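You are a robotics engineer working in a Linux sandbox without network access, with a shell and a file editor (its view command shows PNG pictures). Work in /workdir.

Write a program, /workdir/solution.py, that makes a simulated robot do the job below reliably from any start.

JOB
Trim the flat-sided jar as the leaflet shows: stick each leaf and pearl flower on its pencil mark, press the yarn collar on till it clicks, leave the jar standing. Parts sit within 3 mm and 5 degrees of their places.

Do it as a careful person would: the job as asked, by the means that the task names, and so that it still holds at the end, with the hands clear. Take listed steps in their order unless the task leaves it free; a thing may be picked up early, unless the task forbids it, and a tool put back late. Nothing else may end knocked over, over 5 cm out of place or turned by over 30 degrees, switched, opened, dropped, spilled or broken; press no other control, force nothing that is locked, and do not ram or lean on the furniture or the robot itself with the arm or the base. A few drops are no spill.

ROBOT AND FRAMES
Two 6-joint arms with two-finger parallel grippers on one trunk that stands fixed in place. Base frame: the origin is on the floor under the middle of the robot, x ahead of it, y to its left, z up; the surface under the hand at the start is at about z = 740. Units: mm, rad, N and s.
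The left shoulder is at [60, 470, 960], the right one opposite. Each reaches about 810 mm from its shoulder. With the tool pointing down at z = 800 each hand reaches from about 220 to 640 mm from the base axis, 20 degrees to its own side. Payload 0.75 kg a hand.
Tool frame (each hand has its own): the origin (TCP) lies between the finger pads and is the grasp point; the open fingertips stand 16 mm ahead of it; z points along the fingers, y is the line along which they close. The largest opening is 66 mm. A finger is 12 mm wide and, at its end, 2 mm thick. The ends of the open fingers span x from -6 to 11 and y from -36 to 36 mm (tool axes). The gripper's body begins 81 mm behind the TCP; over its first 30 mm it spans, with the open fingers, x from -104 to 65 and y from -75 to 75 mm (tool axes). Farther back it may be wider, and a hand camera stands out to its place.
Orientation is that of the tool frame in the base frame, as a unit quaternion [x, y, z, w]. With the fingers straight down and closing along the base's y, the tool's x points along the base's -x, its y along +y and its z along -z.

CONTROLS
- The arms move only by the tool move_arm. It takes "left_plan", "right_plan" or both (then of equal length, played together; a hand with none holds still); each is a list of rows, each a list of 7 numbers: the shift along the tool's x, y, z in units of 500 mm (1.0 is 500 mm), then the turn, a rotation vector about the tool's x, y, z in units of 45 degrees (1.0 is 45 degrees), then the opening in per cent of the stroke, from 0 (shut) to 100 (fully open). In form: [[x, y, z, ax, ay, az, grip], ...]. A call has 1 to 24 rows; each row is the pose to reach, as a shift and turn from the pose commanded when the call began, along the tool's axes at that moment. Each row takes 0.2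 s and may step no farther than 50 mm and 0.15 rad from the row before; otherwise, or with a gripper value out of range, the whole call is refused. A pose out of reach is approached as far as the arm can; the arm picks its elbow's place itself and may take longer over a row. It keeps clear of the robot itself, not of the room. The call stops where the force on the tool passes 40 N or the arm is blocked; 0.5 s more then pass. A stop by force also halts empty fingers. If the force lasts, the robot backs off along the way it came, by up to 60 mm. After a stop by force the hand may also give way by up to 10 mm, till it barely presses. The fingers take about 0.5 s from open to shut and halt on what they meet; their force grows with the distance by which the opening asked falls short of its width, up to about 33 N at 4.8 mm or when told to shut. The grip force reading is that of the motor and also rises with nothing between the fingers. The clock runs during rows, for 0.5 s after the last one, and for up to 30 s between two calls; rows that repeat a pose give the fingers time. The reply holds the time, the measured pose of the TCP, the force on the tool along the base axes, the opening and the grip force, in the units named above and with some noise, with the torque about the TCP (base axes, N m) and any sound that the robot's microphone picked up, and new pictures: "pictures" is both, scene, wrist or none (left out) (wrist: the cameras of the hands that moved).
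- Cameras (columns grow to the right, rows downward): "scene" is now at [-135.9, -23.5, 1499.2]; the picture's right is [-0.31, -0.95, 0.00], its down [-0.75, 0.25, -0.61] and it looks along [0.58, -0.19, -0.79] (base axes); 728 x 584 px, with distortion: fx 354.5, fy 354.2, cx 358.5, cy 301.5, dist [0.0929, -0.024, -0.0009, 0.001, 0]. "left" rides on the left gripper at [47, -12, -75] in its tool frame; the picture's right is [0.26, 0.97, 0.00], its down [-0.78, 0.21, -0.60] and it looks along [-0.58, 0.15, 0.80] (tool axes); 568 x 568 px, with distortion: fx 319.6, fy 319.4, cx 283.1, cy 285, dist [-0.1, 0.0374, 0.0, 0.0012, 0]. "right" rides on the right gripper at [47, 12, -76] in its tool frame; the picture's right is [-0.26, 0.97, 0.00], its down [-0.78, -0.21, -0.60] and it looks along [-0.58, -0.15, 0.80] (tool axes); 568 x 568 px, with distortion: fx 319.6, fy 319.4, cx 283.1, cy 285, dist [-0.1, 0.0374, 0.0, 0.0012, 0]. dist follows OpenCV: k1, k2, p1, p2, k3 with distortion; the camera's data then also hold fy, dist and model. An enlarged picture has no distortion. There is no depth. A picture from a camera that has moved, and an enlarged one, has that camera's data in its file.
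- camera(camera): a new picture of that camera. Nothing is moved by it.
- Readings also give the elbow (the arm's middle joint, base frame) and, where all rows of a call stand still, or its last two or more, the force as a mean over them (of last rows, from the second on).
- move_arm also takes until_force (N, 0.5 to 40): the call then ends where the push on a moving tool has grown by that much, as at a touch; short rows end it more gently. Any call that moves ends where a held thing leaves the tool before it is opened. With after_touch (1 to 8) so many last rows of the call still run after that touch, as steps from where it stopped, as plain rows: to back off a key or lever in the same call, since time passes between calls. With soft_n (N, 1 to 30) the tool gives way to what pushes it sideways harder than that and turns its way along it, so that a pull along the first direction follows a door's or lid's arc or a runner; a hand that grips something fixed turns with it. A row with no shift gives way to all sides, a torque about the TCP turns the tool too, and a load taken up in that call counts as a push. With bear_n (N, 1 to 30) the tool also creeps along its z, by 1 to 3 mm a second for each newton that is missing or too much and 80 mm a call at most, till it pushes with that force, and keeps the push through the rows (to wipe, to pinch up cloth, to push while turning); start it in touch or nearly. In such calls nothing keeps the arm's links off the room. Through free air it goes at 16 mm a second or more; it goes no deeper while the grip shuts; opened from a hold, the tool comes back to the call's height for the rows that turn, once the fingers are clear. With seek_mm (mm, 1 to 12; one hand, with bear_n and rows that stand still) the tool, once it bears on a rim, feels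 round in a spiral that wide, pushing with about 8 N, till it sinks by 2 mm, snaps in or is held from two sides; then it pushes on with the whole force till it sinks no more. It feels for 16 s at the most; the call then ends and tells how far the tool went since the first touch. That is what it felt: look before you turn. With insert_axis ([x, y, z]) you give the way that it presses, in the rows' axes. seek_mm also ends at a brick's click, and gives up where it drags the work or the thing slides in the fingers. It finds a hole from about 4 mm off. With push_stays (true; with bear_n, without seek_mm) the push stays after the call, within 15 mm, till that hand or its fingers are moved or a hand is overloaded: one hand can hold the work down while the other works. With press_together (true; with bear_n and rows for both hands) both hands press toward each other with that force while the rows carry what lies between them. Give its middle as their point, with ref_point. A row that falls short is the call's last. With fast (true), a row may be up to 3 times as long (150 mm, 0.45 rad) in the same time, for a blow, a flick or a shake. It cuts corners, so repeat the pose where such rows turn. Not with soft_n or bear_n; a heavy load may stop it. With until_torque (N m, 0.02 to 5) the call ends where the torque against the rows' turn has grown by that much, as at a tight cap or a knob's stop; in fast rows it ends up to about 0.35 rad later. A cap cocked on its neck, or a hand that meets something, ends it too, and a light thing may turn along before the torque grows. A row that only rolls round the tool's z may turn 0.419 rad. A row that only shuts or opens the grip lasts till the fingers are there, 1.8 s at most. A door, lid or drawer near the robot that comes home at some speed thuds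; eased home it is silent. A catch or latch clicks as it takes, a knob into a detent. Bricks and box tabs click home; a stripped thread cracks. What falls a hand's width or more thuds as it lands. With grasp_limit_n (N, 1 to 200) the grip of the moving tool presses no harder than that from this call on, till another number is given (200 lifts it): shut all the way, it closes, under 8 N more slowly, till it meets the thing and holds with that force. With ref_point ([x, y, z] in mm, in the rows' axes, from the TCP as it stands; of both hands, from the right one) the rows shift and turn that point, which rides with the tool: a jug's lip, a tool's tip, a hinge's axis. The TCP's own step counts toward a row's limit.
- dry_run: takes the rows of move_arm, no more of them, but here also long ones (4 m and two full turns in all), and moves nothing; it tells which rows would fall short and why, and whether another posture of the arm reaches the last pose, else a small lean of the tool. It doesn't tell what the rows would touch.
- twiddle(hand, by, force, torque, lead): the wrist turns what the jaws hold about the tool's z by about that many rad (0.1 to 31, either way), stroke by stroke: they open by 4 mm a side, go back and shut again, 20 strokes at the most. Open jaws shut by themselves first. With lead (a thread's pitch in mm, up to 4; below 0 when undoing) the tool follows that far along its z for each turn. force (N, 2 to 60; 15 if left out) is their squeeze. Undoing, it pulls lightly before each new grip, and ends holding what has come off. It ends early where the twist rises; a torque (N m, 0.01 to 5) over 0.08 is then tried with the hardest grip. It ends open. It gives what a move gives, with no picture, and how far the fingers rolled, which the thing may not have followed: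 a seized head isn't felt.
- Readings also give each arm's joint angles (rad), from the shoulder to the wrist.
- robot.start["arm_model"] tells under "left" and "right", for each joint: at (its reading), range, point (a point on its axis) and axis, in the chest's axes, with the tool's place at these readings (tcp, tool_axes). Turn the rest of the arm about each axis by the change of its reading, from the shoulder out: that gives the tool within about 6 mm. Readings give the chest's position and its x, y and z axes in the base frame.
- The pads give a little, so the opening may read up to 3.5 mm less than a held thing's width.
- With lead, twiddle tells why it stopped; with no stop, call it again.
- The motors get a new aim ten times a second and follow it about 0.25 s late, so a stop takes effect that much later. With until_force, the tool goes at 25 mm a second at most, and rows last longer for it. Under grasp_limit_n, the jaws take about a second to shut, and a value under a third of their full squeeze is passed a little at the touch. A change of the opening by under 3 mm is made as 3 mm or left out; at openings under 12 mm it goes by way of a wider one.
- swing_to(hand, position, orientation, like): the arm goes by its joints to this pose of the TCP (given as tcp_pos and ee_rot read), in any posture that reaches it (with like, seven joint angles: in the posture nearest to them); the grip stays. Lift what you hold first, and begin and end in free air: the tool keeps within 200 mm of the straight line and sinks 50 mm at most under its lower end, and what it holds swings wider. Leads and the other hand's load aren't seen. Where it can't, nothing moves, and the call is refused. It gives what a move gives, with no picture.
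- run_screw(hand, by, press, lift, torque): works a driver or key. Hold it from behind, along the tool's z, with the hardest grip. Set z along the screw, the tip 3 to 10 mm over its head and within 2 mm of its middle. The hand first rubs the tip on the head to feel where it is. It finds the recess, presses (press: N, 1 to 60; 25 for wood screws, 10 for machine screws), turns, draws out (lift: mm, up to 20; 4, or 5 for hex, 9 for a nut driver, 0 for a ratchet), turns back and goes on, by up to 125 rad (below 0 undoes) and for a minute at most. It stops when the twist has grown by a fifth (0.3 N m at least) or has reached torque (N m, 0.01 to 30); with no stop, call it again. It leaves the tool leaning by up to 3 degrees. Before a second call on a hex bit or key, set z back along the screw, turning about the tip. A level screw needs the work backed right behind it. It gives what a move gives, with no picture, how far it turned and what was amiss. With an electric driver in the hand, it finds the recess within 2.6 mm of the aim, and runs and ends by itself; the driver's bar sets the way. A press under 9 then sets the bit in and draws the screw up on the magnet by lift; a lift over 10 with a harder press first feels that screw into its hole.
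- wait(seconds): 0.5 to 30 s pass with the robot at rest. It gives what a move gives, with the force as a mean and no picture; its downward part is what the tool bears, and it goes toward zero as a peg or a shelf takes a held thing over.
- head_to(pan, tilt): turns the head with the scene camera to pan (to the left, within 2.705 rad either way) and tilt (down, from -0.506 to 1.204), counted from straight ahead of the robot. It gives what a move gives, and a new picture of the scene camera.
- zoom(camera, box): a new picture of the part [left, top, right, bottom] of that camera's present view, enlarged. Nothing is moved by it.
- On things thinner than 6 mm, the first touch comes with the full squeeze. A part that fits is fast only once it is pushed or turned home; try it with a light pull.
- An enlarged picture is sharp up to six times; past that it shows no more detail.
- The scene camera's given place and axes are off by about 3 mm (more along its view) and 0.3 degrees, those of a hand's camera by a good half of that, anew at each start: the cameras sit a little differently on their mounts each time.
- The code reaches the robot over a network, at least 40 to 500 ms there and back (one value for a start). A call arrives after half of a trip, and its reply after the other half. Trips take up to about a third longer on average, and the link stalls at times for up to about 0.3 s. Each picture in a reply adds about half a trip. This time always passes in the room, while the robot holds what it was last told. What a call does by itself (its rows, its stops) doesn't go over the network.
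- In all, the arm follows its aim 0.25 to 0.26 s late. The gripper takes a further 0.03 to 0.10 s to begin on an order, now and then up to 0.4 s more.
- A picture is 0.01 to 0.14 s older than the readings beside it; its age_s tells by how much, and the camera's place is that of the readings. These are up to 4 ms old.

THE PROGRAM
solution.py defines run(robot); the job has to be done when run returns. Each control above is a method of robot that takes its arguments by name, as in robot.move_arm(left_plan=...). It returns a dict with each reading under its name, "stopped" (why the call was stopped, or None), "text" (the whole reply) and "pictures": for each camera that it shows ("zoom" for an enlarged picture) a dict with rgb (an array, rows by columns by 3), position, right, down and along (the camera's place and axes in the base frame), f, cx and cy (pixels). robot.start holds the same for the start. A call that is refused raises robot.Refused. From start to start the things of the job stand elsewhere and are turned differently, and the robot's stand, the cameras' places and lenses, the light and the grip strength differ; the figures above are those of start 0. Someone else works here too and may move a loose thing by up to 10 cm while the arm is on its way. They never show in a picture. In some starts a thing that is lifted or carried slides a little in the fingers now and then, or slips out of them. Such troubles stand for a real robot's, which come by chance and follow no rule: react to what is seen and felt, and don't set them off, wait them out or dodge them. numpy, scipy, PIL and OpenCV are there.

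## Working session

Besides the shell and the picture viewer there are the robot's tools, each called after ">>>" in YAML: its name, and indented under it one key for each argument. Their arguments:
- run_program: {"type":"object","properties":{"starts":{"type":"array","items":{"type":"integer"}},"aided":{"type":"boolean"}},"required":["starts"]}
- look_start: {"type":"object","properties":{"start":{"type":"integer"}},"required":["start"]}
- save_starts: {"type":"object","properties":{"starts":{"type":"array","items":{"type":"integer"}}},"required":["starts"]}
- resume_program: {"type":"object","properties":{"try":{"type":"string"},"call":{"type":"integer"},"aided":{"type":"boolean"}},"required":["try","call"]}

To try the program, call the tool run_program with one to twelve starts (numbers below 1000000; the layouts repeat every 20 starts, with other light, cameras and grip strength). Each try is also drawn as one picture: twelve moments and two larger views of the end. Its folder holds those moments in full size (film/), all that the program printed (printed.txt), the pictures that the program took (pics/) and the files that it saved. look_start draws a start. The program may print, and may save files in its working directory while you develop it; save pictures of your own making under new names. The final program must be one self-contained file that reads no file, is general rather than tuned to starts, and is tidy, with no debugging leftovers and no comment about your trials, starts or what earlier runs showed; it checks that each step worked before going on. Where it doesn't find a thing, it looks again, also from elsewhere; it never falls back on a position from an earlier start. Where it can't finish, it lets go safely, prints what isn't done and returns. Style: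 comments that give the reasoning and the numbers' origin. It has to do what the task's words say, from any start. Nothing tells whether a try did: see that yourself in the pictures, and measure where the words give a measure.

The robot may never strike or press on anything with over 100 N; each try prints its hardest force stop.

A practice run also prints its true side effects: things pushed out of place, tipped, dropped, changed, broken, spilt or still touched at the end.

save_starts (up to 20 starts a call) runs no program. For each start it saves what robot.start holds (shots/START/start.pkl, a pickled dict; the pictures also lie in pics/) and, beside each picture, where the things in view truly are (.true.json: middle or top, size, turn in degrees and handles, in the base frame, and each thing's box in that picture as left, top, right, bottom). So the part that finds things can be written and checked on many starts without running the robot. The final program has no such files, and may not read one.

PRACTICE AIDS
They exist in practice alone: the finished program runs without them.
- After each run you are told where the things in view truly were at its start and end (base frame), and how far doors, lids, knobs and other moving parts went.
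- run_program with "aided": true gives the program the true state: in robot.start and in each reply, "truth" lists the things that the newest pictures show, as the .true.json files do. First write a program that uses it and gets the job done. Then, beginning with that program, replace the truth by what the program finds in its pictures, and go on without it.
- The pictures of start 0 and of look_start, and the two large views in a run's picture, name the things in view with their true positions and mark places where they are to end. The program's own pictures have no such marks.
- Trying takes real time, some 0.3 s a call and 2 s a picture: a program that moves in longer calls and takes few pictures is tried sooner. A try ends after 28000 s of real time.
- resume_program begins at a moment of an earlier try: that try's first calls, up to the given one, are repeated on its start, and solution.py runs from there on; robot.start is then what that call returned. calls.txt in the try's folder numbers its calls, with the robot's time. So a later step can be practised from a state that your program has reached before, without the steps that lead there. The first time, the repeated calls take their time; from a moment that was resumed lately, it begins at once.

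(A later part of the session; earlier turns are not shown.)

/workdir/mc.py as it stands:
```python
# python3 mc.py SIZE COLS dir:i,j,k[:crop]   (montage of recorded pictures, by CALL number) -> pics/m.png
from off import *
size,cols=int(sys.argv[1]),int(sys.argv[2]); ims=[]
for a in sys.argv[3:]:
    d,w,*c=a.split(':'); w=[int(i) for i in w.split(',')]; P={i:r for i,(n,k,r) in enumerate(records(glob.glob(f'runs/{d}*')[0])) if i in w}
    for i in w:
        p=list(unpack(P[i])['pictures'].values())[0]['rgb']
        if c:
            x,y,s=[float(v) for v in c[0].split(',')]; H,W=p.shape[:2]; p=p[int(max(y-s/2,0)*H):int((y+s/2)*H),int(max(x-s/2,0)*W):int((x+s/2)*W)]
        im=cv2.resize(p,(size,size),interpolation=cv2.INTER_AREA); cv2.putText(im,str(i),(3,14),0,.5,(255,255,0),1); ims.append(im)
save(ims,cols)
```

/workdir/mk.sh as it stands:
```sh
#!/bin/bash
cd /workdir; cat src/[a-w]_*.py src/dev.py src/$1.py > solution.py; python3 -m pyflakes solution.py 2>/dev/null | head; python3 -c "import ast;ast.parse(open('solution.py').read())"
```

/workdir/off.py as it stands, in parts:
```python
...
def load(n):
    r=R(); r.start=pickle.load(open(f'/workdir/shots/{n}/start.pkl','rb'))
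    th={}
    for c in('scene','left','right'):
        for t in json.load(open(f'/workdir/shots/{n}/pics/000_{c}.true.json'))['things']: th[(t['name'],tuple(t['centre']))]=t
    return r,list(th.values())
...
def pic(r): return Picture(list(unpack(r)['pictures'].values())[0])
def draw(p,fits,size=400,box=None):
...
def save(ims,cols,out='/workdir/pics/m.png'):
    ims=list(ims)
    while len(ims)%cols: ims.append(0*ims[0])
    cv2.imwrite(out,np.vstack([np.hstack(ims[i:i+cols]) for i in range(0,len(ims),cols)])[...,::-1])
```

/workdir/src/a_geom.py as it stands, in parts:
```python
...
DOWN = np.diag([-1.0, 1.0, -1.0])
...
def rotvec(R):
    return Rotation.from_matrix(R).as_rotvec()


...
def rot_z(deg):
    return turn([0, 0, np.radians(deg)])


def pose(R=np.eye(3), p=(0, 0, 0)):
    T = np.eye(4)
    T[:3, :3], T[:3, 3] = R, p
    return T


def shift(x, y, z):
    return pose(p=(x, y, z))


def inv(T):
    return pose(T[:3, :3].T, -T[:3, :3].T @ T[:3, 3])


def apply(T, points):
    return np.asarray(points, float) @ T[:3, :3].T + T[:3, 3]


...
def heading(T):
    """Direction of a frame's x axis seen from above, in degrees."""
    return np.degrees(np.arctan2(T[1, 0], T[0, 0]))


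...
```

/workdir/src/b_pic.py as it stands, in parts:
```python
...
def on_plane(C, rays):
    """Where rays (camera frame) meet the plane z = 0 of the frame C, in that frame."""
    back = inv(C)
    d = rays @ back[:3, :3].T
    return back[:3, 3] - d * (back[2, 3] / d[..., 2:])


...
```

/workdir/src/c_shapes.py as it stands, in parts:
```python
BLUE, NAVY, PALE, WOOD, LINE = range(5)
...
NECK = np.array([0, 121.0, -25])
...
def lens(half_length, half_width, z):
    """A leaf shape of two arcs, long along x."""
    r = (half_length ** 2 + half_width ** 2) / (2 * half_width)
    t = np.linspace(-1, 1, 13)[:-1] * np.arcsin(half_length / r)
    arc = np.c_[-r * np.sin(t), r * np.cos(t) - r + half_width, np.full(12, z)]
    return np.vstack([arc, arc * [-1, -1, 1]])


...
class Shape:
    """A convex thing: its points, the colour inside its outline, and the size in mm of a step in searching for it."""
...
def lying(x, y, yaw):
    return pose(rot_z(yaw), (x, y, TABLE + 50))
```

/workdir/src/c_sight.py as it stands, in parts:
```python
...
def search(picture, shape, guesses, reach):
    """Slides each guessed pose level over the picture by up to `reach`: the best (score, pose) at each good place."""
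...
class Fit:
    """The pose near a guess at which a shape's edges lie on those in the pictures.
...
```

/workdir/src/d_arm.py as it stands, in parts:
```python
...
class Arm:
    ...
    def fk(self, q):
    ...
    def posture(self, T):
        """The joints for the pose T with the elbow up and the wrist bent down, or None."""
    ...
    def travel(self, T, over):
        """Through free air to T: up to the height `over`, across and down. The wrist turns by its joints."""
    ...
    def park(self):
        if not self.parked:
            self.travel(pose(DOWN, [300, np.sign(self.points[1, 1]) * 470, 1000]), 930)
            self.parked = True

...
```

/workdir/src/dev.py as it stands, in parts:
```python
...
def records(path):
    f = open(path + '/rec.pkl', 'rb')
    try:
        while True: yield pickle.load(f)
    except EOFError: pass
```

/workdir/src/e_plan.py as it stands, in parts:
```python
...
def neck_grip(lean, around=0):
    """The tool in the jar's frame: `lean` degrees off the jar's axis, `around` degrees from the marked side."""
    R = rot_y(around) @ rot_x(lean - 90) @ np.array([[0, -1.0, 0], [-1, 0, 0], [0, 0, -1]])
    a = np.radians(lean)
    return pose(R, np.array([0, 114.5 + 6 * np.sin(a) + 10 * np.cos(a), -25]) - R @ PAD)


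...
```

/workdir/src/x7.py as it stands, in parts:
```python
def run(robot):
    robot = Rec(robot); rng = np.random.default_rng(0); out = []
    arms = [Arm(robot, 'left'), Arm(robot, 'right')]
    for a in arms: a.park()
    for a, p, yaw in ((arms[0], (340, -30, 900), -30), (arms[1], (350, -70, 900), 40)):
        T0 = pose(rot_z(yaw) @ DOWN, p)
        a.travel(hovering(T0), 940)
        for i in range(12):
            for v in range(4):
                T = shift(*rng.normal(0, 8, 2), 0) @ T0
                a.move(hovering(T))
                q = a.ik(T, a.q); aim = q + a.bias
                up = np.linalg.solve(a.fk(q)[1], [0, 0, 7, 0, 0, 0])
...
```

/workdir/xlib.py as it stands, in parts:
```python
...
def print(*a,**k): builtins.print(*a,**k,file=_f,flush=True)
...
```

```bash
cd /workdir; sed -i 's/(340, -30, 900)/(320, -20, 850)/; s/(350, -70, 900)/(340, -70, 850)/' src/x7.py; ./mk.sh x7; python3 - <<'E'
from off import *
for i,(n,k,r) in enumerate(records('runs/019_start0')):
    if r and (i in range(42,52) or i in range(414,423)) and 'right_tcp_pos' in r:
        R=Rotation.from_quat(r['right_ee_rot']).as_matrix()
        print(i,n,r['clock'],r['right_tcp_pos'],'z',R[:,2],'y',R[:,1],r['right_ft_force'],r['right_ft_torque'],r['right_grip_width'],np.round(r['right_joint angles'],2))
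E
ls runs/019_start0/film
```

```text
42 move_arm 67.9 [410.6, -142.0, 877.2] z [-0.62  0.7  -0.37] y [-0.76 -0.65  0.03] [0.0, 0.3, 1.1] [-0.01, 0.04, 0.06] 64.4 [ 0.38  0.83  0.    1.34  1.07  1.62 -2.21]
44 move_arm 69.6 [382.6, -108.6, 862.1] z [-0.62  0.7  -0.36] y [-0.76 -0.65  0.03] [3.7, 1.5, 0.3] [0.03, 0.06, 0.08] 64.4 [ 0.46  0.83  0.    1.4   1.12  1.54 -2.24]
45 move_arm 70.5 [385.1, -111.2, 862.1] z [-0.62  0.7  -0.37] y [-0.76 -0.65  0.03] [-1.2, 0.2, -1.2] [0.05, -0.02, -0.07] 64.4 [ 0.46  0.83  0.    1.4   1.11  1.54 -2.24]
46 move_arm 71.3 [383.4, -109.5, 862.1] z [-0.62  0.7  -0.36] y [-0.76 -0.65  0.04] [3.2, 1.7, -1.4] [-0.06, -0.09, -0.01] 64.4 [ 0.46  0.83  0.    1.4   1.12  1.54 -2.23]
47 move_arm 73.0 [382.9, -109.6, 862.4] z [-0.62  0.7  -0.36] y [-0.76 -0.65  0.04] [4.7, 3.2, 0.4] [0.01, -0.04, 0.03] 41.6 [ 0.46  0.83  0.    1.41  1.12  1.54 -2.24]
48 move_arm 76.7 [285.8, 8.2, 783.3] z [ 0.17 -0.18 -0.97] y [-0.77 -0.63 -0.02] [-3.2, -5.2, 0.2] [0.04, 0.05, -0.05] 41.6 [ 1.21  0.92  0.    1.06 -0.24  1.29 -0.96]
49 move_arm 78.1 [282.7, 10.5, 767.4] z [ 0.24 -0.26 -0.93] y [-0.77 -0.64 -0.02] [-2.5, -7.3, 3.2] [0.15, 0.06, -0.02] 41.6 [ 1.25  1.    0.    0.97 -0.33  1.36 -0.91]
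50 move_arm 79.5 [283.1, 10.7, 767.1] z [ 0.24 -0.26 -0.93] y [-0.77 -0.64 -0.02] [-1.4, -4.8, 1.0] [-0.09, 0.05, 0.0] 60.5 [ 1.25  1.    0.    0.97 -0.33  1.36 -0.9 ]
51 move_arm 80.9 [270.1, 20.3, 800.2] z [ 0.24 -0.27 -0.93] y [-0.77 -0.64 -0.01] [0.6, 0.2, -2.9] [0.06, -0.05, 0.02] 60.5 [ 1.28  0.98  0.    0.9  -0.31  1.48 -0.92]
414 move_arm 645.5 [352.4, -55.5, 850.9] z [ 0.01 -0.02 -1.  ] y [-0.75 -0.67  0.  ] [-0.3, 0.3, -1.6] [0.13, -0.03, -0.02] 64.0 [ 0.96  0.65  0.    1.3  -0.02  1.2  -1.32]
415 move_arm 647.7 [261.7, 18.9, 809.4] z [ 0.25 -0.26 -0.93] y [-0.75 -0.66 -0.02] [-0.8, 0.4, 1.2] [-0.09, 0.01, -0.03] 64.0 [ 1.3   0.93  0.    0.96 -0.31  1.44 -0.92]
417 move_arm 649.5 [270.9, 9.7, 780.3] z [ 0.24 -0.26 -0.94] y [-0.76 -0.65 -0.02] [-0.1, 1.8, 0.8] [-0.1, 0.09, -0.04] 64.0 [ 1.27  0.95  0.    1.02 -0.32  1.36 -0.91]
418 move_arm 650.5 [271.8, 8.2, 779.7] z [ 0.24 -0.26 -0.93] y [-0.76 -0.65 -0.02] [-0.1, 0.4, 1.3] [-0.1, 0.06, -0.1] 64.0 [ 1.27  0.95  0.    1.02 -0.32  1.36 -0.91]
419 move_arm 651.3 [271.9, 8.1, 779.6] z [ 0.24 -0.26 -0.93] y [-0.76 -0.65 -0.02] [-0.3, -1.2, 1.3] [-0.05, 0.08, -0.03] 64.0 [ 1.27  0.95  0.    1.02 -0.32  1.36 -0.91]
420 move_arm 652.5 [271.9, 7.9, 779.6] z [ 0.25 -0.26 -0.93] y [-0.76 -0.65 -0.02] [0.4, 2.3, 6.3] [-0.3, 0.25, -0.06] 40.9 [ 1.27  0.95  0.    1.02 -0.32  1.36 -0.91]
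421 move_arm 656.2 [357.2, -86.2, 891.5] z [-0.52  0.57 -0.64] y [-0.75 -0.66  0.02] [1.3, 1.2, 0.7] [0.02, 0.07, 0.08] 0.0 [ 0.59  0.62  0.    1.47  0.89  1.34 -2.05]
422 move_arm 657.7 [381.7, -114.0, 916.0] z [-0.52  0.56 -0.64] y [-0.75 -0.66  0.03] [0.0, 0.4, -3.1] [0.07, -0.05, -0.09] 0.0 [ 0.52  0.6   0.    1.41  0.85  1.45 -2.01]
00_0s.png
01_30s.png
02_57s.png
03_100s.png
04_142s.png
05_190s.png
06_237s.png
07_335s.png
08_441s.png
09_580s.png
10_643s.png
11_727s.png
```

>>> run_program:
  starts: [0]

```text
start 0: the program ran to its end; ended at 340 s after 224 calls; force stops 0; side effects: none; picture: runs/021_start0/film.png
truly, at the start (base frame, mm): flat-sided jar middle [455.0, -100.0, 804.0], turned -90.0 degrees; glitter leaf middle [326.0, 132.0, 772.0], turned -92.0 degrees; glitter leaf middle [391.0, 130.0, 772.0], turned -92.0 degrees; glitter leaf middle [456.0, 128.0, 772.0], turned -92.0 degrees; large pearl flower middle [409.0, -325.0, 773.0], turned -80.0 degrees; large pearl flower middle [423.0, -399.0, 773.0], turned -63.0 degrees; large pearl flower middle [483.0, -312.0, 773.0], turned -46.0 degrees; large pearl flower middle [497.0, -386.0, 773.0], turned -29.0 degrees; yarn collar middle [468.0, 189.0, 766.0], turned -77.0 degrees; leaf board middle [392.0, 165.0, 755.0], turned -92.0 degrees; jar leaflet middle [710.0, 5.0, 873.0], turned -78.0 degrees; flower board middle [462.0, -362.0, 755.0], turned -80.0 degrees
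truly, at the end (base frame, mm): flat-sided jar middle [455.0, -100.0, 804.0], turned -90.0 degrees; glitter leaf middle [326.0, 132.0, 772.0], turned -92.0 degrees; glitter leaf middle [391.0, 130.0, 772.0], turned -92.0 degrees; glitter leaf middle [456.0, 128.0, 772.0], turned -92.0 degrees; large pearl flower middle [409.0, -325.0, 773.0], turned -80.0 degrees; large pearl flower middle [423.0, -399.0, 773.0], turned -63.0 degrees; large pearl flower middle [483.0, -312.0, 773.0], turned -46.0 degrees; large pearl flower middle [497.0, -386.0, 773.0], turned -29.0 degrees; yarn collar middle [468.0, 189.0, 766.0], turned -77.0 degrees; flower board middle [462.0, -362.0, 755.0], turned -80.0 degrees; leaf board middle [392.0, 165.0, 755.0], turned -92.0 degrees
```

```bash
cd /workdir; python3 - <<'E'
from off import *
for i,(n,k,r) in enumerate(records('runs/019_start0')):
    if i in (417,): print(i,r['text'][:400]); print([k for k in r])
    if r and n=='move_arm' and i!=417:
        l=r['text'].split('\n')[0]
        if any(w in r['text'] for w in ('short','clear','reach')): print(i,l[:200])
out=pickle.load(open('runs/021_start0/out.pkl','rb'))
for name in ('left','right'):
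    for v in range(4):
        o=[x for x in out if x[0]==name and x[1]==v]
        E=np.array([x[2] for x in o]); C=np.array([(x[3]@x[2])*[1,1,1,57,57,57] for x in o])
        print(name,v,'mean',E.mean(0)*1e3,'sd',E.std(0)*1e3,'cart sd',C.std(0)[[0,1,2,5]])
        if v==3:
            M=np.array([(x[3]@x[4])*[1,1,1,57,57,57] for x in o]); print('   mid sd',M.std(0)[[0,1,2,5]],'descent mean',(C-M).mean(0)[[0,1,2,5]],'sd',(C-M).std(0)[[0,1,2,5]])
    print(np.array([x[2] for x in out if x[0]==name]).reshape(6,8,6).mean(1)*1e3)
E
```

```text
417 clock: 649.5
left_tcp_pos: [298.0, 473.9, 1002.8]
left_ee_rot: [0.014, 1.0, 0.011, 0.013]
left_ft_force: [0.5, 0.1, 0.9]
left_ft_torque: [-0.02, 0.03, 0.01]
left_grip_width: 0.0
left_grip_force: 25.7
left_joint angles: [0.003, -0.4, 0.0, 2.162, -0.023, 1.353, -0.021]
left_elbow: [-1.8, 470.1, 1259.9]
right_tcp_pos: [270.9, 9.7, 780.3]
right_ee_rot: [0.894, -0.411, 0.167, 0.066]
right_ft_force: [-0
['stopped', 'text', 'clock', 'left_tcp_pos', 'left_ee_rot', 'left_ft_force', 'left_ft_torque', 'left_grip_width', 'left_grip_force', 'left_joint angles', 'left_elbow', 'right_tcp_pos', 'right_ee_rot', 'right_ft_force', 'right_ft_torque', 'right_grip_width', 'right_grip_force', 'right_joint angles', 'right_elbow', 'right hand out of reach, approached as far as the arm can', "right joints allow a turn about the tool's z of", 'chest position', 'chest axes', 'head pan, tilt', 'pictures']
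left 0 mean [ 1.22 -4.49 10.13 -0.02 -3.25  1.73] sd [0.93 2.39 6.06 1.8  4.68 2.14] cart sd [0.7  0.58 1.47 0.12]
left 1 mean [ 2.27 -1.99  9.93  1.09 -2.92  3.15] sd [1.08 4.89 7.13 1.24 5.15 2.1 ] cart sd [0.97 0.63 2.98 0.11]
left 2 mean [ 2.07 -5.27 10.33  1.26 -3.56  2.07] sd [1.62 1.7  5.61 2.26 4.45 3.35] cart sd [0.57 0.66 0.95 0.14]
left 3 mean [ 1.11 -3.53 10.28  1.06 -3.41  1.19] sd [1.02 1.69 5.47 0.93 5.06 3.12] cart sd [0.66 0.66 1.7  0.13]
   mid sd [0.77 0.65 1.52 0.12] descent mean [ 0.06 -0.76  4.18  0.02] sd [0.44 0.59 1.32 0.03]
[[ 1.31 -2.94  9.43  0.27 -2.83 -0.25]
 [ 1.82 -3.51  9.23  1.06 -3.87  4.97]
 [ 2.05 -4.79  9.12  0.17 -2.16  2.79]
 [ 1.36 -3.15  9.9   0.39 -3.7   1.12]
 [ 1.78 -4.7  15.15  1.92 -6.08  1.59]
 [ 1.67 -3.82  8.17  1.27 -1.05  1.98]]
right 0 mean [ 1.34 -4.29  7.32  1.23 -5.01  1.38] sd [1.24 1.92 4.08 1.76 2.78 3.32] cart sd [0.67 0.52 0.42 0.15]
right 1 mean [ 2.89 -5.49  8.06  0.65 -3.07  3.66] sd [1.8  2.62 4.69 2.28 4.42 2.38] cart sd [0.76 0.61 0.49 0.12]
right 2 mean [ 3.09 -4.33  7.16  0.65 -2.36  3.32] sd [1.07 1.89 3.74 2.08 3.62 2.17] cart sd [0.51 0.46 0.68 0.15]
right 3 mean [ 1.94 -4.53  7.22  1.14 -3.83  3.08] sd [1.4  2.35 3.59 2.12 3.99 2.74] cart sd [0.52 0.42 0.64 0.09]
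   mid sd [0.48 0.72 0.61 0.1 ] descent mean [-0.18  0.04  0.26 -0.05] sd [0.44 0.4  0.53 0.09]
[[ 2.03 -3.24  3.77 -0.15 -1.65  3.77]
 [ 1.51 -4.71  8.4   1.43 -3.43  1.42]
 [ 2.13 -5.3   8.52  0.73 -5.3   2.49]
 [ 3.15 -5.82  8.68  1.23 -5.06  2.89]
 [ 2.25 -4.44  8.2   1.07 -3.84  2.75]
 [ 2.81 -4.47  7.05  1.19 -2.11  3.84]]
```

```bash
cd /workdir
cat > t_leaf.py <<'E'
from off import *
want={63:(326,132,770,-92),65:(326,132,770,-92),133:(391,130,770,-92),135:(391,130,770,-92),155:(456,128,770,-92),157:(456,128,770,-92)}
R={i:r for i,(n,k,r) in enumerate(records('runs/019_start0')) if i in want}
ims=[]
for name,cloud in (('flat',lens(14,5.5,4)),('prism',np.vstack([lens(14,5.5,4),lens(14,5.5,0)])),('p2',np.vstack([lens(13.8,5.3,4),lens(13.8,5.3,0.5)]))):
    S=Shape(cloud,NAVY,0.6,0.25)
    for i,(x,y,z,a) in want.items():
        p=pic(R[i]); G=pose(rot_z(a),(x,y,z))
        s,T=search(p,S,[G],30)[0]
        f=Fit([p],S,T,[10,10,10,.01,.01,.1]); f=Fit([p],S,f.T,[10,10,10,.01,.01,.1])
        print(name,i,round(s,2),f.T[:3,3]-(x,y,z),round(heading(f.T),1),round(f.share,2),round(f.swell,2))
        if name=='prism': ims.append(draw(p,[f],300,1.4))
save(ims,6)
E
python3 t_leaf.py
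cat > src/x8.py <<'E'
def run(robot):
    a = Arm(robot, 'right'); Arm(robot, 'left').park()
    a.travel(pose(DOWN, (330, -100, 950)), 950)
    out = []
    for yaw in (15, 30, 45, 60, 70):
        for lean, aside in ((70, 0), (70, -22), (70, 22), (60, 0), (80, 0)):
            grip = neck_grip(lean, aside); rows = []; Ts = []
            for x in range(330, 234, -4):
                J = lying(0, 0, yaw); J = shift(*(np.array([x, -30, 765]) - apply(J, NECK))) @ J
                step = inv(a.fk(a.aim)[0]) @ J @ grip; Ts.append(J @ grip)
                rows.append([*map(float, np.r_[step[:3, 3] / 500, rotvec(step[:3, :3]) / (np.pi / 4)]), 100])
            r = robot.dry_run(right_plan=rows)
            out.append((yaw, lean, aside, Ts, r['text']))
    pickle.dump(out, open('out.pkl', 'wb'))
E
./mk.sh x8
```

```text
flat 63 0.67 [ 0.68 -0.92  1.85] -87.8 0.92 0.01
flat 65 0.8 [ 3.02 -0.11 -0.81] -93.9 1.0 0.01
flat 133 0.66 [ 0.3  -0.43  1.06] -88.4 0.92 0.01
flat 135 0.8 [ 1.49  0.34 -1.08] -94.1 1.0 0.01
flat 155 0.66 [-16.27   9.36  13.79] -91.1 0.9 0.08
flat 157 0.79 [ 0.06  0.84 -1.25] -94.1 1.0 0.02
prism 63 0.76 [ 2.69 -2.95  0.24] -95.1 1.0 -0.09
prism 65 0.74 [ 3.82 -1.47 -4.49] -95.6 1.0 -0.03
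prism 133 0.76 [ 1.53 -2.28  0.13] -95.2 1.0 -0.09
prism 135 0.71 [ 2.22 -0.94 -4.59] -95.7 1.0 -0.02
prism 155 0.67 [-0.41 -2.76 -3.39] -95.9 1.0 -0.03
prism 157 0.72 [ 0.91 -0.69 -5.11] -95.9 1.0 -0.02
p2 63 0.74 [-0.2  -2.88  2.78] -95.3 1.0 -0.0
p2 65 0.78 [ 3.28 -0.57 -1.18] -95.4 1.0 0.0
p2 133 0.74 [-1.53 -2.44  2.82] -95.6 1.0 -0.0
p2 135 0.76 [ 1.71 -0.07 -1.3 ] -95.5 1.0 0.0
p2 155 0.72 [-3.55 -0.4   0.14] -95.1 1.0 0.02
p2 157 0.77 [ 0.36  0.28 -1.83] -95.6 1.0 0.01
```

View /workdir/pics/m.png

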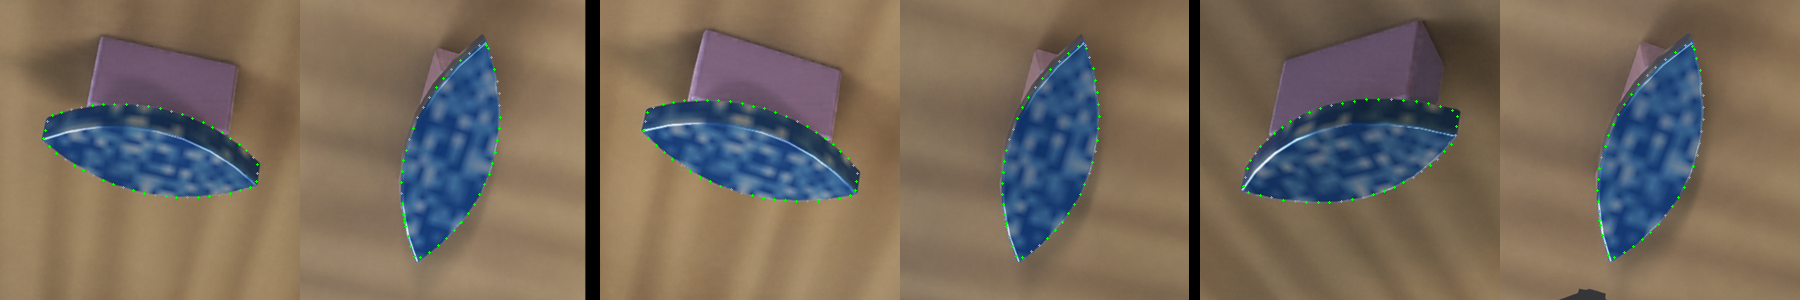

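>>> run_program:
  starts: [0]

```text
start 0: the program ran to its end; ended at 9 s after 29 calls; force stops 0; side effects: none; picture: runs/022_start0/film.png
truly, at the start (base frame, mm): flat-sided jar middle [455.0, -100.0, 804.0], turned -90.0 degrees; glitter leaf middle [326.0, 132.0, 772.0], turned -92.0 degrees; glitter leaf middle [391.0, 130.0, 772.0], turned -92.0 degrees; glitter leaf middle [456.0, 128.0, 772.0], turned -92.0 degrees; large pearl flower middle [409.0, -325.0, 773.0], turned -80.0 degrees; large pearl flower middle [423.0, -399.0, 773.0], turned -63.0 degrees; large pearl flower middle [483.0, -312.0, 773.0], turned -46.0 degrees; large pearl flower middle [497.0, -386.0, 773.0], turned -29.0 degrees; yarn collar middle [468.0, 189.0, 766.0], turned -77.0 degrees; leaf board middle [392.0, 165.0, 755.0], turned -92.0 degrees; jar leaflet middle [710.0, 5.0, 873.0], turned -78.0 degrees; flower board middle [462.0, -362.0, 755.0], turned -80.0 degrees
truly, at the end (base frame, mm): flat-sided jar middle [455.0, -100.0, 804.0], turned -90.0 degrees; glitter leaf middle [326.0, 132.0, 772.0], turned -92.0 degrees; glitter leaf middle [391.0, 130.0, 772.0], turned -92.0 degrees; glitter leaf middle [456.0, 128.0, 772.0], turned -92.0 degrees; large pearl flower middle [409.0, -325.0, 773.0], turned -80.0 degrees; large pearl flower middle [423.0, -399.0, 773.0], turned -63.0 degrees; large pearl flower middle [483.0, -312.0, 773.0], turned -46.0 degrees; yarn collar middle [468.0, 189.0, 766.0], turned -77.0 degrees; leaf board middle [392.0, 165.0, 755.0], turned -92.0 degrees; flower board middle [462.0, -362.0, 755.0], turned -80.0 degrees; jar leaflet middle [710.0, 5.0, 873.0], turned -78.0 degrees
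```

```bash
cd /workdir; python3 - <<'E'
from off import *
import re
out=pickle.load(open('runs/022_start0/out.pkl','rb'))
print(out[0][4][:700]); 
for yaw,lean,aside,Ts,t in out:
    m=re.findall(r'rows? (\d+)',t); 
    if m:
        T=Ts[max(int(m[0])-2,0)]; print(yaw,lean,aside,m[:3],T[:3,3].round(),apply(T,[[-104,0,-81],[-104,0,-111]]).round().tolist())
    else: T=Ts[-1]; print(yaw,lean,aside,'ok',T[:3,3].round(),apply(T,[[-104,0,-81]]).round().tolist())
E
python3 - <<'E'
from off import *
want=(73,79,110,146,169,103)
R={i:r for i,(n,k,r) in enumerate(records('runs/019_start0')) if i in want}
ims=[]
for i in want:
    p=pic(R[i]); res=[]
    for name,cloud in (('flat',lens(14,5.5,4)),('prism',np.vstack([lens(13.9,5.4,4),lens(13.9,5.4,0.3)]))):
        S=Shape(cloud,NAVY,0.6,0.25)
        tool=p.T[:3,3]+p.T[:3,2]*0; z=790 if i not in(73,103) else 831
        C=inv(p.T)@shift(0,0,z); c=on_plane(C,np.array([[(284-p.c[0])/p.f[0],(284-p.c[1])/p.f[1],1]]))[0]
        s,T=search(p,S,[pose(rot_z(a),(c[0],c[1],z)) for a in range(100,170,8)],28)[0]
        f=Fit([p],S,T,[10,10,10,.01,.01,.1]); f=Fit([p],S,f.T,[10,10,10,.01,.01,.1]); res.append(f); ims.append(draw(p,[f],300,1.4))
    print(i,[ (f.T[:3,3].round(1).tolist(),round(heading(f.T),1),round(f.share,2),round(f.swell,2)) for f in res])
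save(ims[::2]+ims[1::2],6)
E
```

```text
right hand would fall short: row 19, 20, 21, 22, 23, 24 (row 19: the arm would meet the robot's body; short by 5.0 mm and 0.0 rad; no clear posture reaches the last pose from here; it does with the tool turned by [0.14, 0.209, -0.07] rad about the base axes)
15 70 0 ['19', '19'] [260. -23. 770.] [[228.0, 98.0, 810.0], [225.0, 108.0, 838.0]]
15 70 -22 ['11', '11'] [290. -24. 769.] [[243.0, 94.0, 807.0], [230.0, 101.0, 833.0]]
15 70 22 ['1', '1'] [330. -23. 769.] [[312.0, 102.0, 807.0], [320.0, 115.0, 833.0]]
15 60 0 ['18', '18'] [264. -21. 769.] [[230.0, 105.0, 787.0], [226.0, 119.0, 813.0]]
15 80 0 ['23', '23'] [245. -25. 770.] [[215.0, 87.0, 832.0], [213.0, 92.0, 862.0]]
30 70 0 ['18', '18'] [262. -24. 770.] [[200.0, 85.0, 810.0], [195.0, 94.0, 838.0]]
30 70 -22 ['10', '10'] [293. -25. 769.] [[217.0, 76.0, 807.0], [203.0, 80.0, 833.0]]
30 70 22 ['1', '1'] [328. -23. 769.] [[278.0, 93.0, 807.0], [282.0, 107.0, 833.0]]
30 60 0 ['15', '15'] [273. -22. 769.] [[208.0, 91.0, 787.0], [201.0, 104.0, 813.0]]
30 80 0 ['22', '22'] [248. -26. 770.] [[189.0, 75.0, 832.0], [187.0, 80.0, 862.0]]
45 70 0 ['11', '11'] [289. -25. 770.] [[200.0, 64.0, 810.0], [193.0, 71.0, 838.0]]
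45 70 -22 ['5', '5'] [312. -26. 769.] [[212.0, 52.0, 807.0], [198.0, 52.0, 833.0]]
45 70 22 ['1', '1'] [326. -24. 769.] [[248.0, 76.0, 807.0], [248.0, 90.0, 833.0]]
45 60 0 ['7', '7'] [304. -24. 769.] [[211.0, 69.0, 787.0], [201.0, 79.0, 813.0]]
45 80 0 ['23', '23'] [243. -27. 770.] [[160.0, 56.0, 832.0], [157.0, 59.0, 862.0]]
60 70 0 ['6', '6'] [308. -26. 770.] [[199.0, 36.0, 810.0], [190.0, 41.0, 838.0]]
60 70 -22 ['1', '1'] [323. -28. 769.] [[207.0, 22.0, 807.0], [193.0, 18.0, 833.0]]
60 70 22 ['10', '10'] [293. -25. 769.] [[192.0, 51.0, 807.0], [188.0, 65.0, 833.0]]
60 60 0 ['2', '2'] [322. -25. 769.] [[209.0, 40.0, 787.0], [196.0, 47.0, 813.0]]
60 80 0 ['24', '24'] [238. -28. 770.] [[137.0, 31.0, 832.0], [132.0, 33.0, 862.0]]
70 70 0 ['4', '4'] [315. -28. 770.] [[197.0, 15.0, 810.0], [188.0, 19.0, 838.0]]
70 70 -22 ['1', '1'] [323. -29. 769.] [[200.0, -1.0, 807.0], [186.0, -7.0, 833.0]]
70 70 22 ['7', '7'] [304. -26. 769.] [[191.0, 31.0, 807.0], [185.0, 45.0, 833.0]]
70 60 0 ['1', '1'] [322. -27. 769.] [[199.0, 18.0, 787.0], [185.0, 23.0, 813.0]]
70 80 0 ok [233. -28. 770.] [[124.0, 11.0, 832.0]]
73 [([311.0, -46.2, 832.2], np.float64(151.2), np.float64(1.0), np.float64(-0.04)), ([312.1, -46.5, 831.0], np.float64(150.8), np.float64(0.98), np.float64(-0.05))]
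79 [([300.4, -39.0, 788.7], np.float64(149.8), np.float64(1.0), np.float64(-0.05)), ([301.1, -39.0, 787.5], np.float64(148.7), np.float64(0.98), np.float64(-0.04))]
110 [([296.4, -43.3, 788.0], np.float64(153.0), np.float64(1.0), np.float64(-0.04)), ([297.0, -43.4, 787.0], np.float64(152.2), np.float64(1.0), np.float64(-0.01))]
146 [([310.7, -29.2, 787.6], np.float64(129.0), np.float64(1.0), np.float64(-0.03)), ([311.4, -29.6, 786.1], np.float64(127.8), np.float64(1.0), np.float64(-0.02))]
169 [([327.0, -15.8, 787.5], np.float64(107.4), np.float64(1.0), np.float64(-0.01)), ([327.6, -16.4, 786.1], np.float64(106.0), np.float64(1.0), np.float64(-0.01))]
103 [([312.5, -46.7, 824.3], np.float64(153.9), np.float64(0.98), np.float64(-0.05)), ([314.5, -47.1, 821.7], np.float64(152.3), np.float64(1.0), np.float64(-0.04))]
```

View /workdir/pics/m.png

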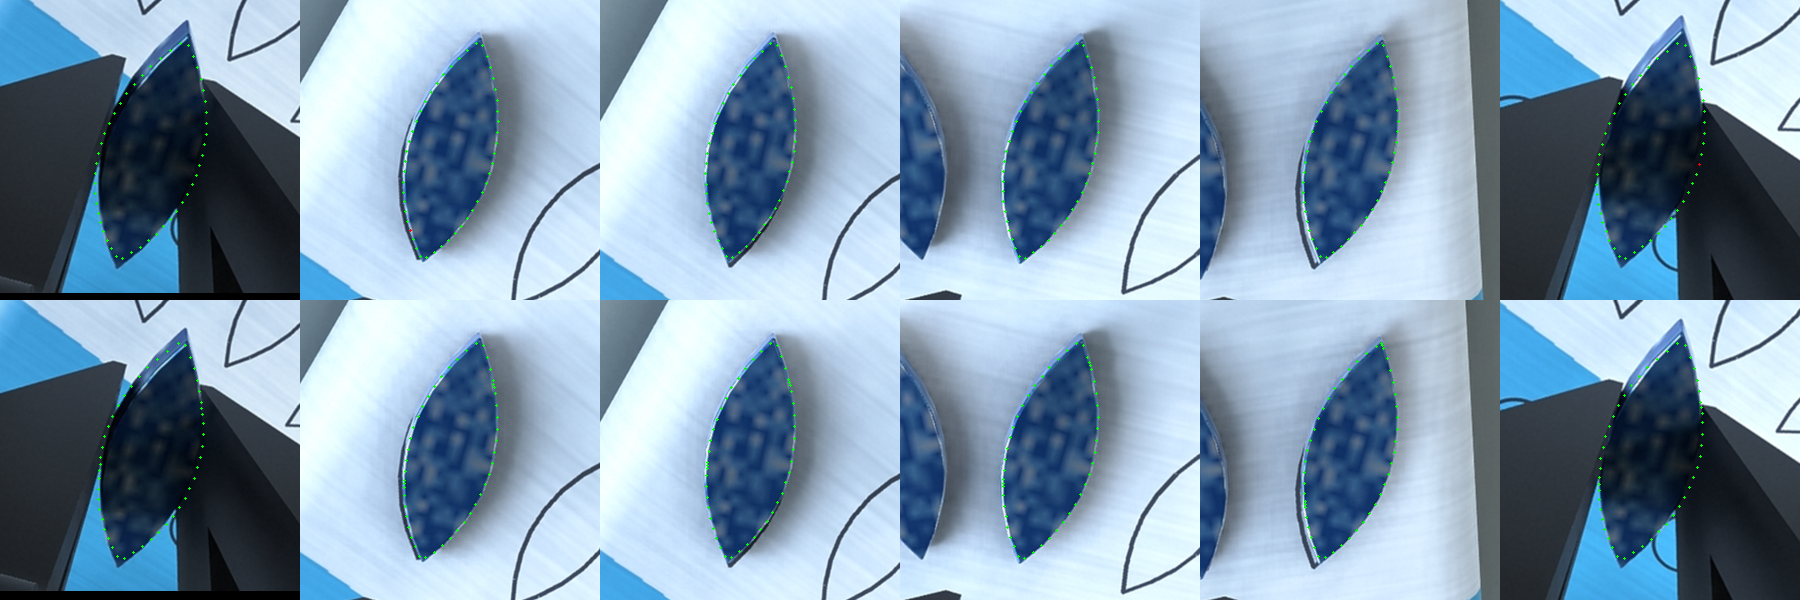

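```bash
cd /workdir; python3 - <<'E'
from off import *
import re, itertools
out=pickle.load(open('runs/022_start0/out.pkl','rb'))
ok,bad=[],[]
for yaw,lean,aside,Ts,t in out:
    m=re.findall(r'\(row (\d+): ([^;]*);',t)
    if m and 'body' in m[0][1]:
        i=int(m[0][0])-1; bad.append(Ts[i]); ok+=Ts[:i]
    elif m: print(yaw,lean,aside,m[0])
    else: ok+=Ts
ok,bad=np.array(ok),np.array(bad); res=[]
for w,a,b,X,Z,z0 in itertools.product((0,15,30),(0,10,20,30),(60,75,81,90),range(190,240,4),range(812,850,4),(81,90)):
    P=np.array([(-104,w,-z0),(-104,-w,-z0),(-a,75,-b),(-a,-75,-b)],float)
    def v(Ts):
        Q=np.einsum('nij,pj->npi',Ts[:,:3,:3],P)+Ts[:,None,:3,3]; return ((Q[...,0]<X)&(Q[...,2]<Z)).any(1)
    if v(bad).all(): res.append((v(ok).sum(),w,a,b,X,Z,z0))
print(len(ok),sorted(res)[:8])
print([r for r in sorted(res) if r[1]==0 and r[3]==81 and r[6]==81][:5])
E
```

```text
15 70 22 ('1', 'joint 2 at its end (1 is at the shoulder)')
30 70 22 ('1', 'joint 2 at its end (1 is at the shoulder)')
45 70 22 ('1', 'joint 2 at its end (1 is at the shoulder)')
241 [(np.int64(52), 30, 0, 60, 194, 832, 81), (np.int64(54), 15, 0, 60, 198, 832, 90), (np.int64(54), 15, 0, 60, 198, 836, 90), (np.int64(54), 15, 0, 60, 198, 840, 90), (np.int64(60), 30, 0, 60, 194, 832, 90), (np.int64(60), 30, 0, 60, 194, 836, 90), (np.int64(60), 30, 0, 60, 194, 840, 90), (np.int64(61), 30, 10, 60, 194, 828, 81)]
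[(np.int64(135), 0, 0, 81, 214, 848, 81), (np.int64(138), 0, 10, 81, 214, 844, 81), (np.int64(138), 0, 10, 81, 214, 848, 81), (np.int64(144), 0, 20, 81, 214, 840, 81), (np.int64(144), 0, 20, 81, 214, 844, 81)]
```

```bash
cd /workdir; python3 - <<'E'
from off import *
import re, itertools
out=pickle.load(open('runs/022_start0/out.pkl','rb'))
ok,bad=[],[]
r,_=load(0); A=Arm(r,'right')
for yaw,lean,aside,Ts,t in out:
    m=re.findall(r'\(row (\d+): ([^;]*);',t)
    if m and 'body' in m[0][1]:
        i=int(m[0][0])-1; bad.append(Ts[i]); ok+=Ts[:i]
    elif m: print(A.posture(Ts[0]),A.limits[1])
    else: ok+=Ts
ok,bad=np.array(ok),np.array(bad); res=[]
for w,a,b,c,X,Z,z0 in itertools.product((0,15,30),(-20,0,20),(40,50,60,70),(60,75,85),range(186,215,4),range(812,850,6),(81,90,100)):
    P=np.array([(-104,w,-z0),(-104,-w,-z0),(-a,c,-b),(-a,-c,-b)],float)
    def v(Ts):
        Q=np.einsum('nij,pj->npi',Ts[:,:3,:3],P)+Ts[:,None,:3,3]; return ((Q[...,0]<X)&(Q[...,2]<Z)).any(1)
    if v(bad).all(): res.append((int(v(ok).sum()),w,a,b,c,X,Z,z0))
print(len(ok),sorted(res)[:8])
E
```

```text
None [-1.82  1.22]
None [-1.82  1.22]
None [-1.82  1.22]
241 [(42, 15, 0, 60, 75, 194, 830, 100), (42, 15, 0, 60, 75, 194, 836, 100), (42, 15, 0, 60, 75, 194, 842, 100), (42, 15, 0, 60, 75, 194, 848, 100), (46, 15, 0, 70, 75, 194, 842, 100), (46, 15, 0, 70, 75, 194, 848, 100), (47, 30, 0, 60, 85, 186, 836, 100), (47, 30, 0, 60, 85, 186, 842, 100)]
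```

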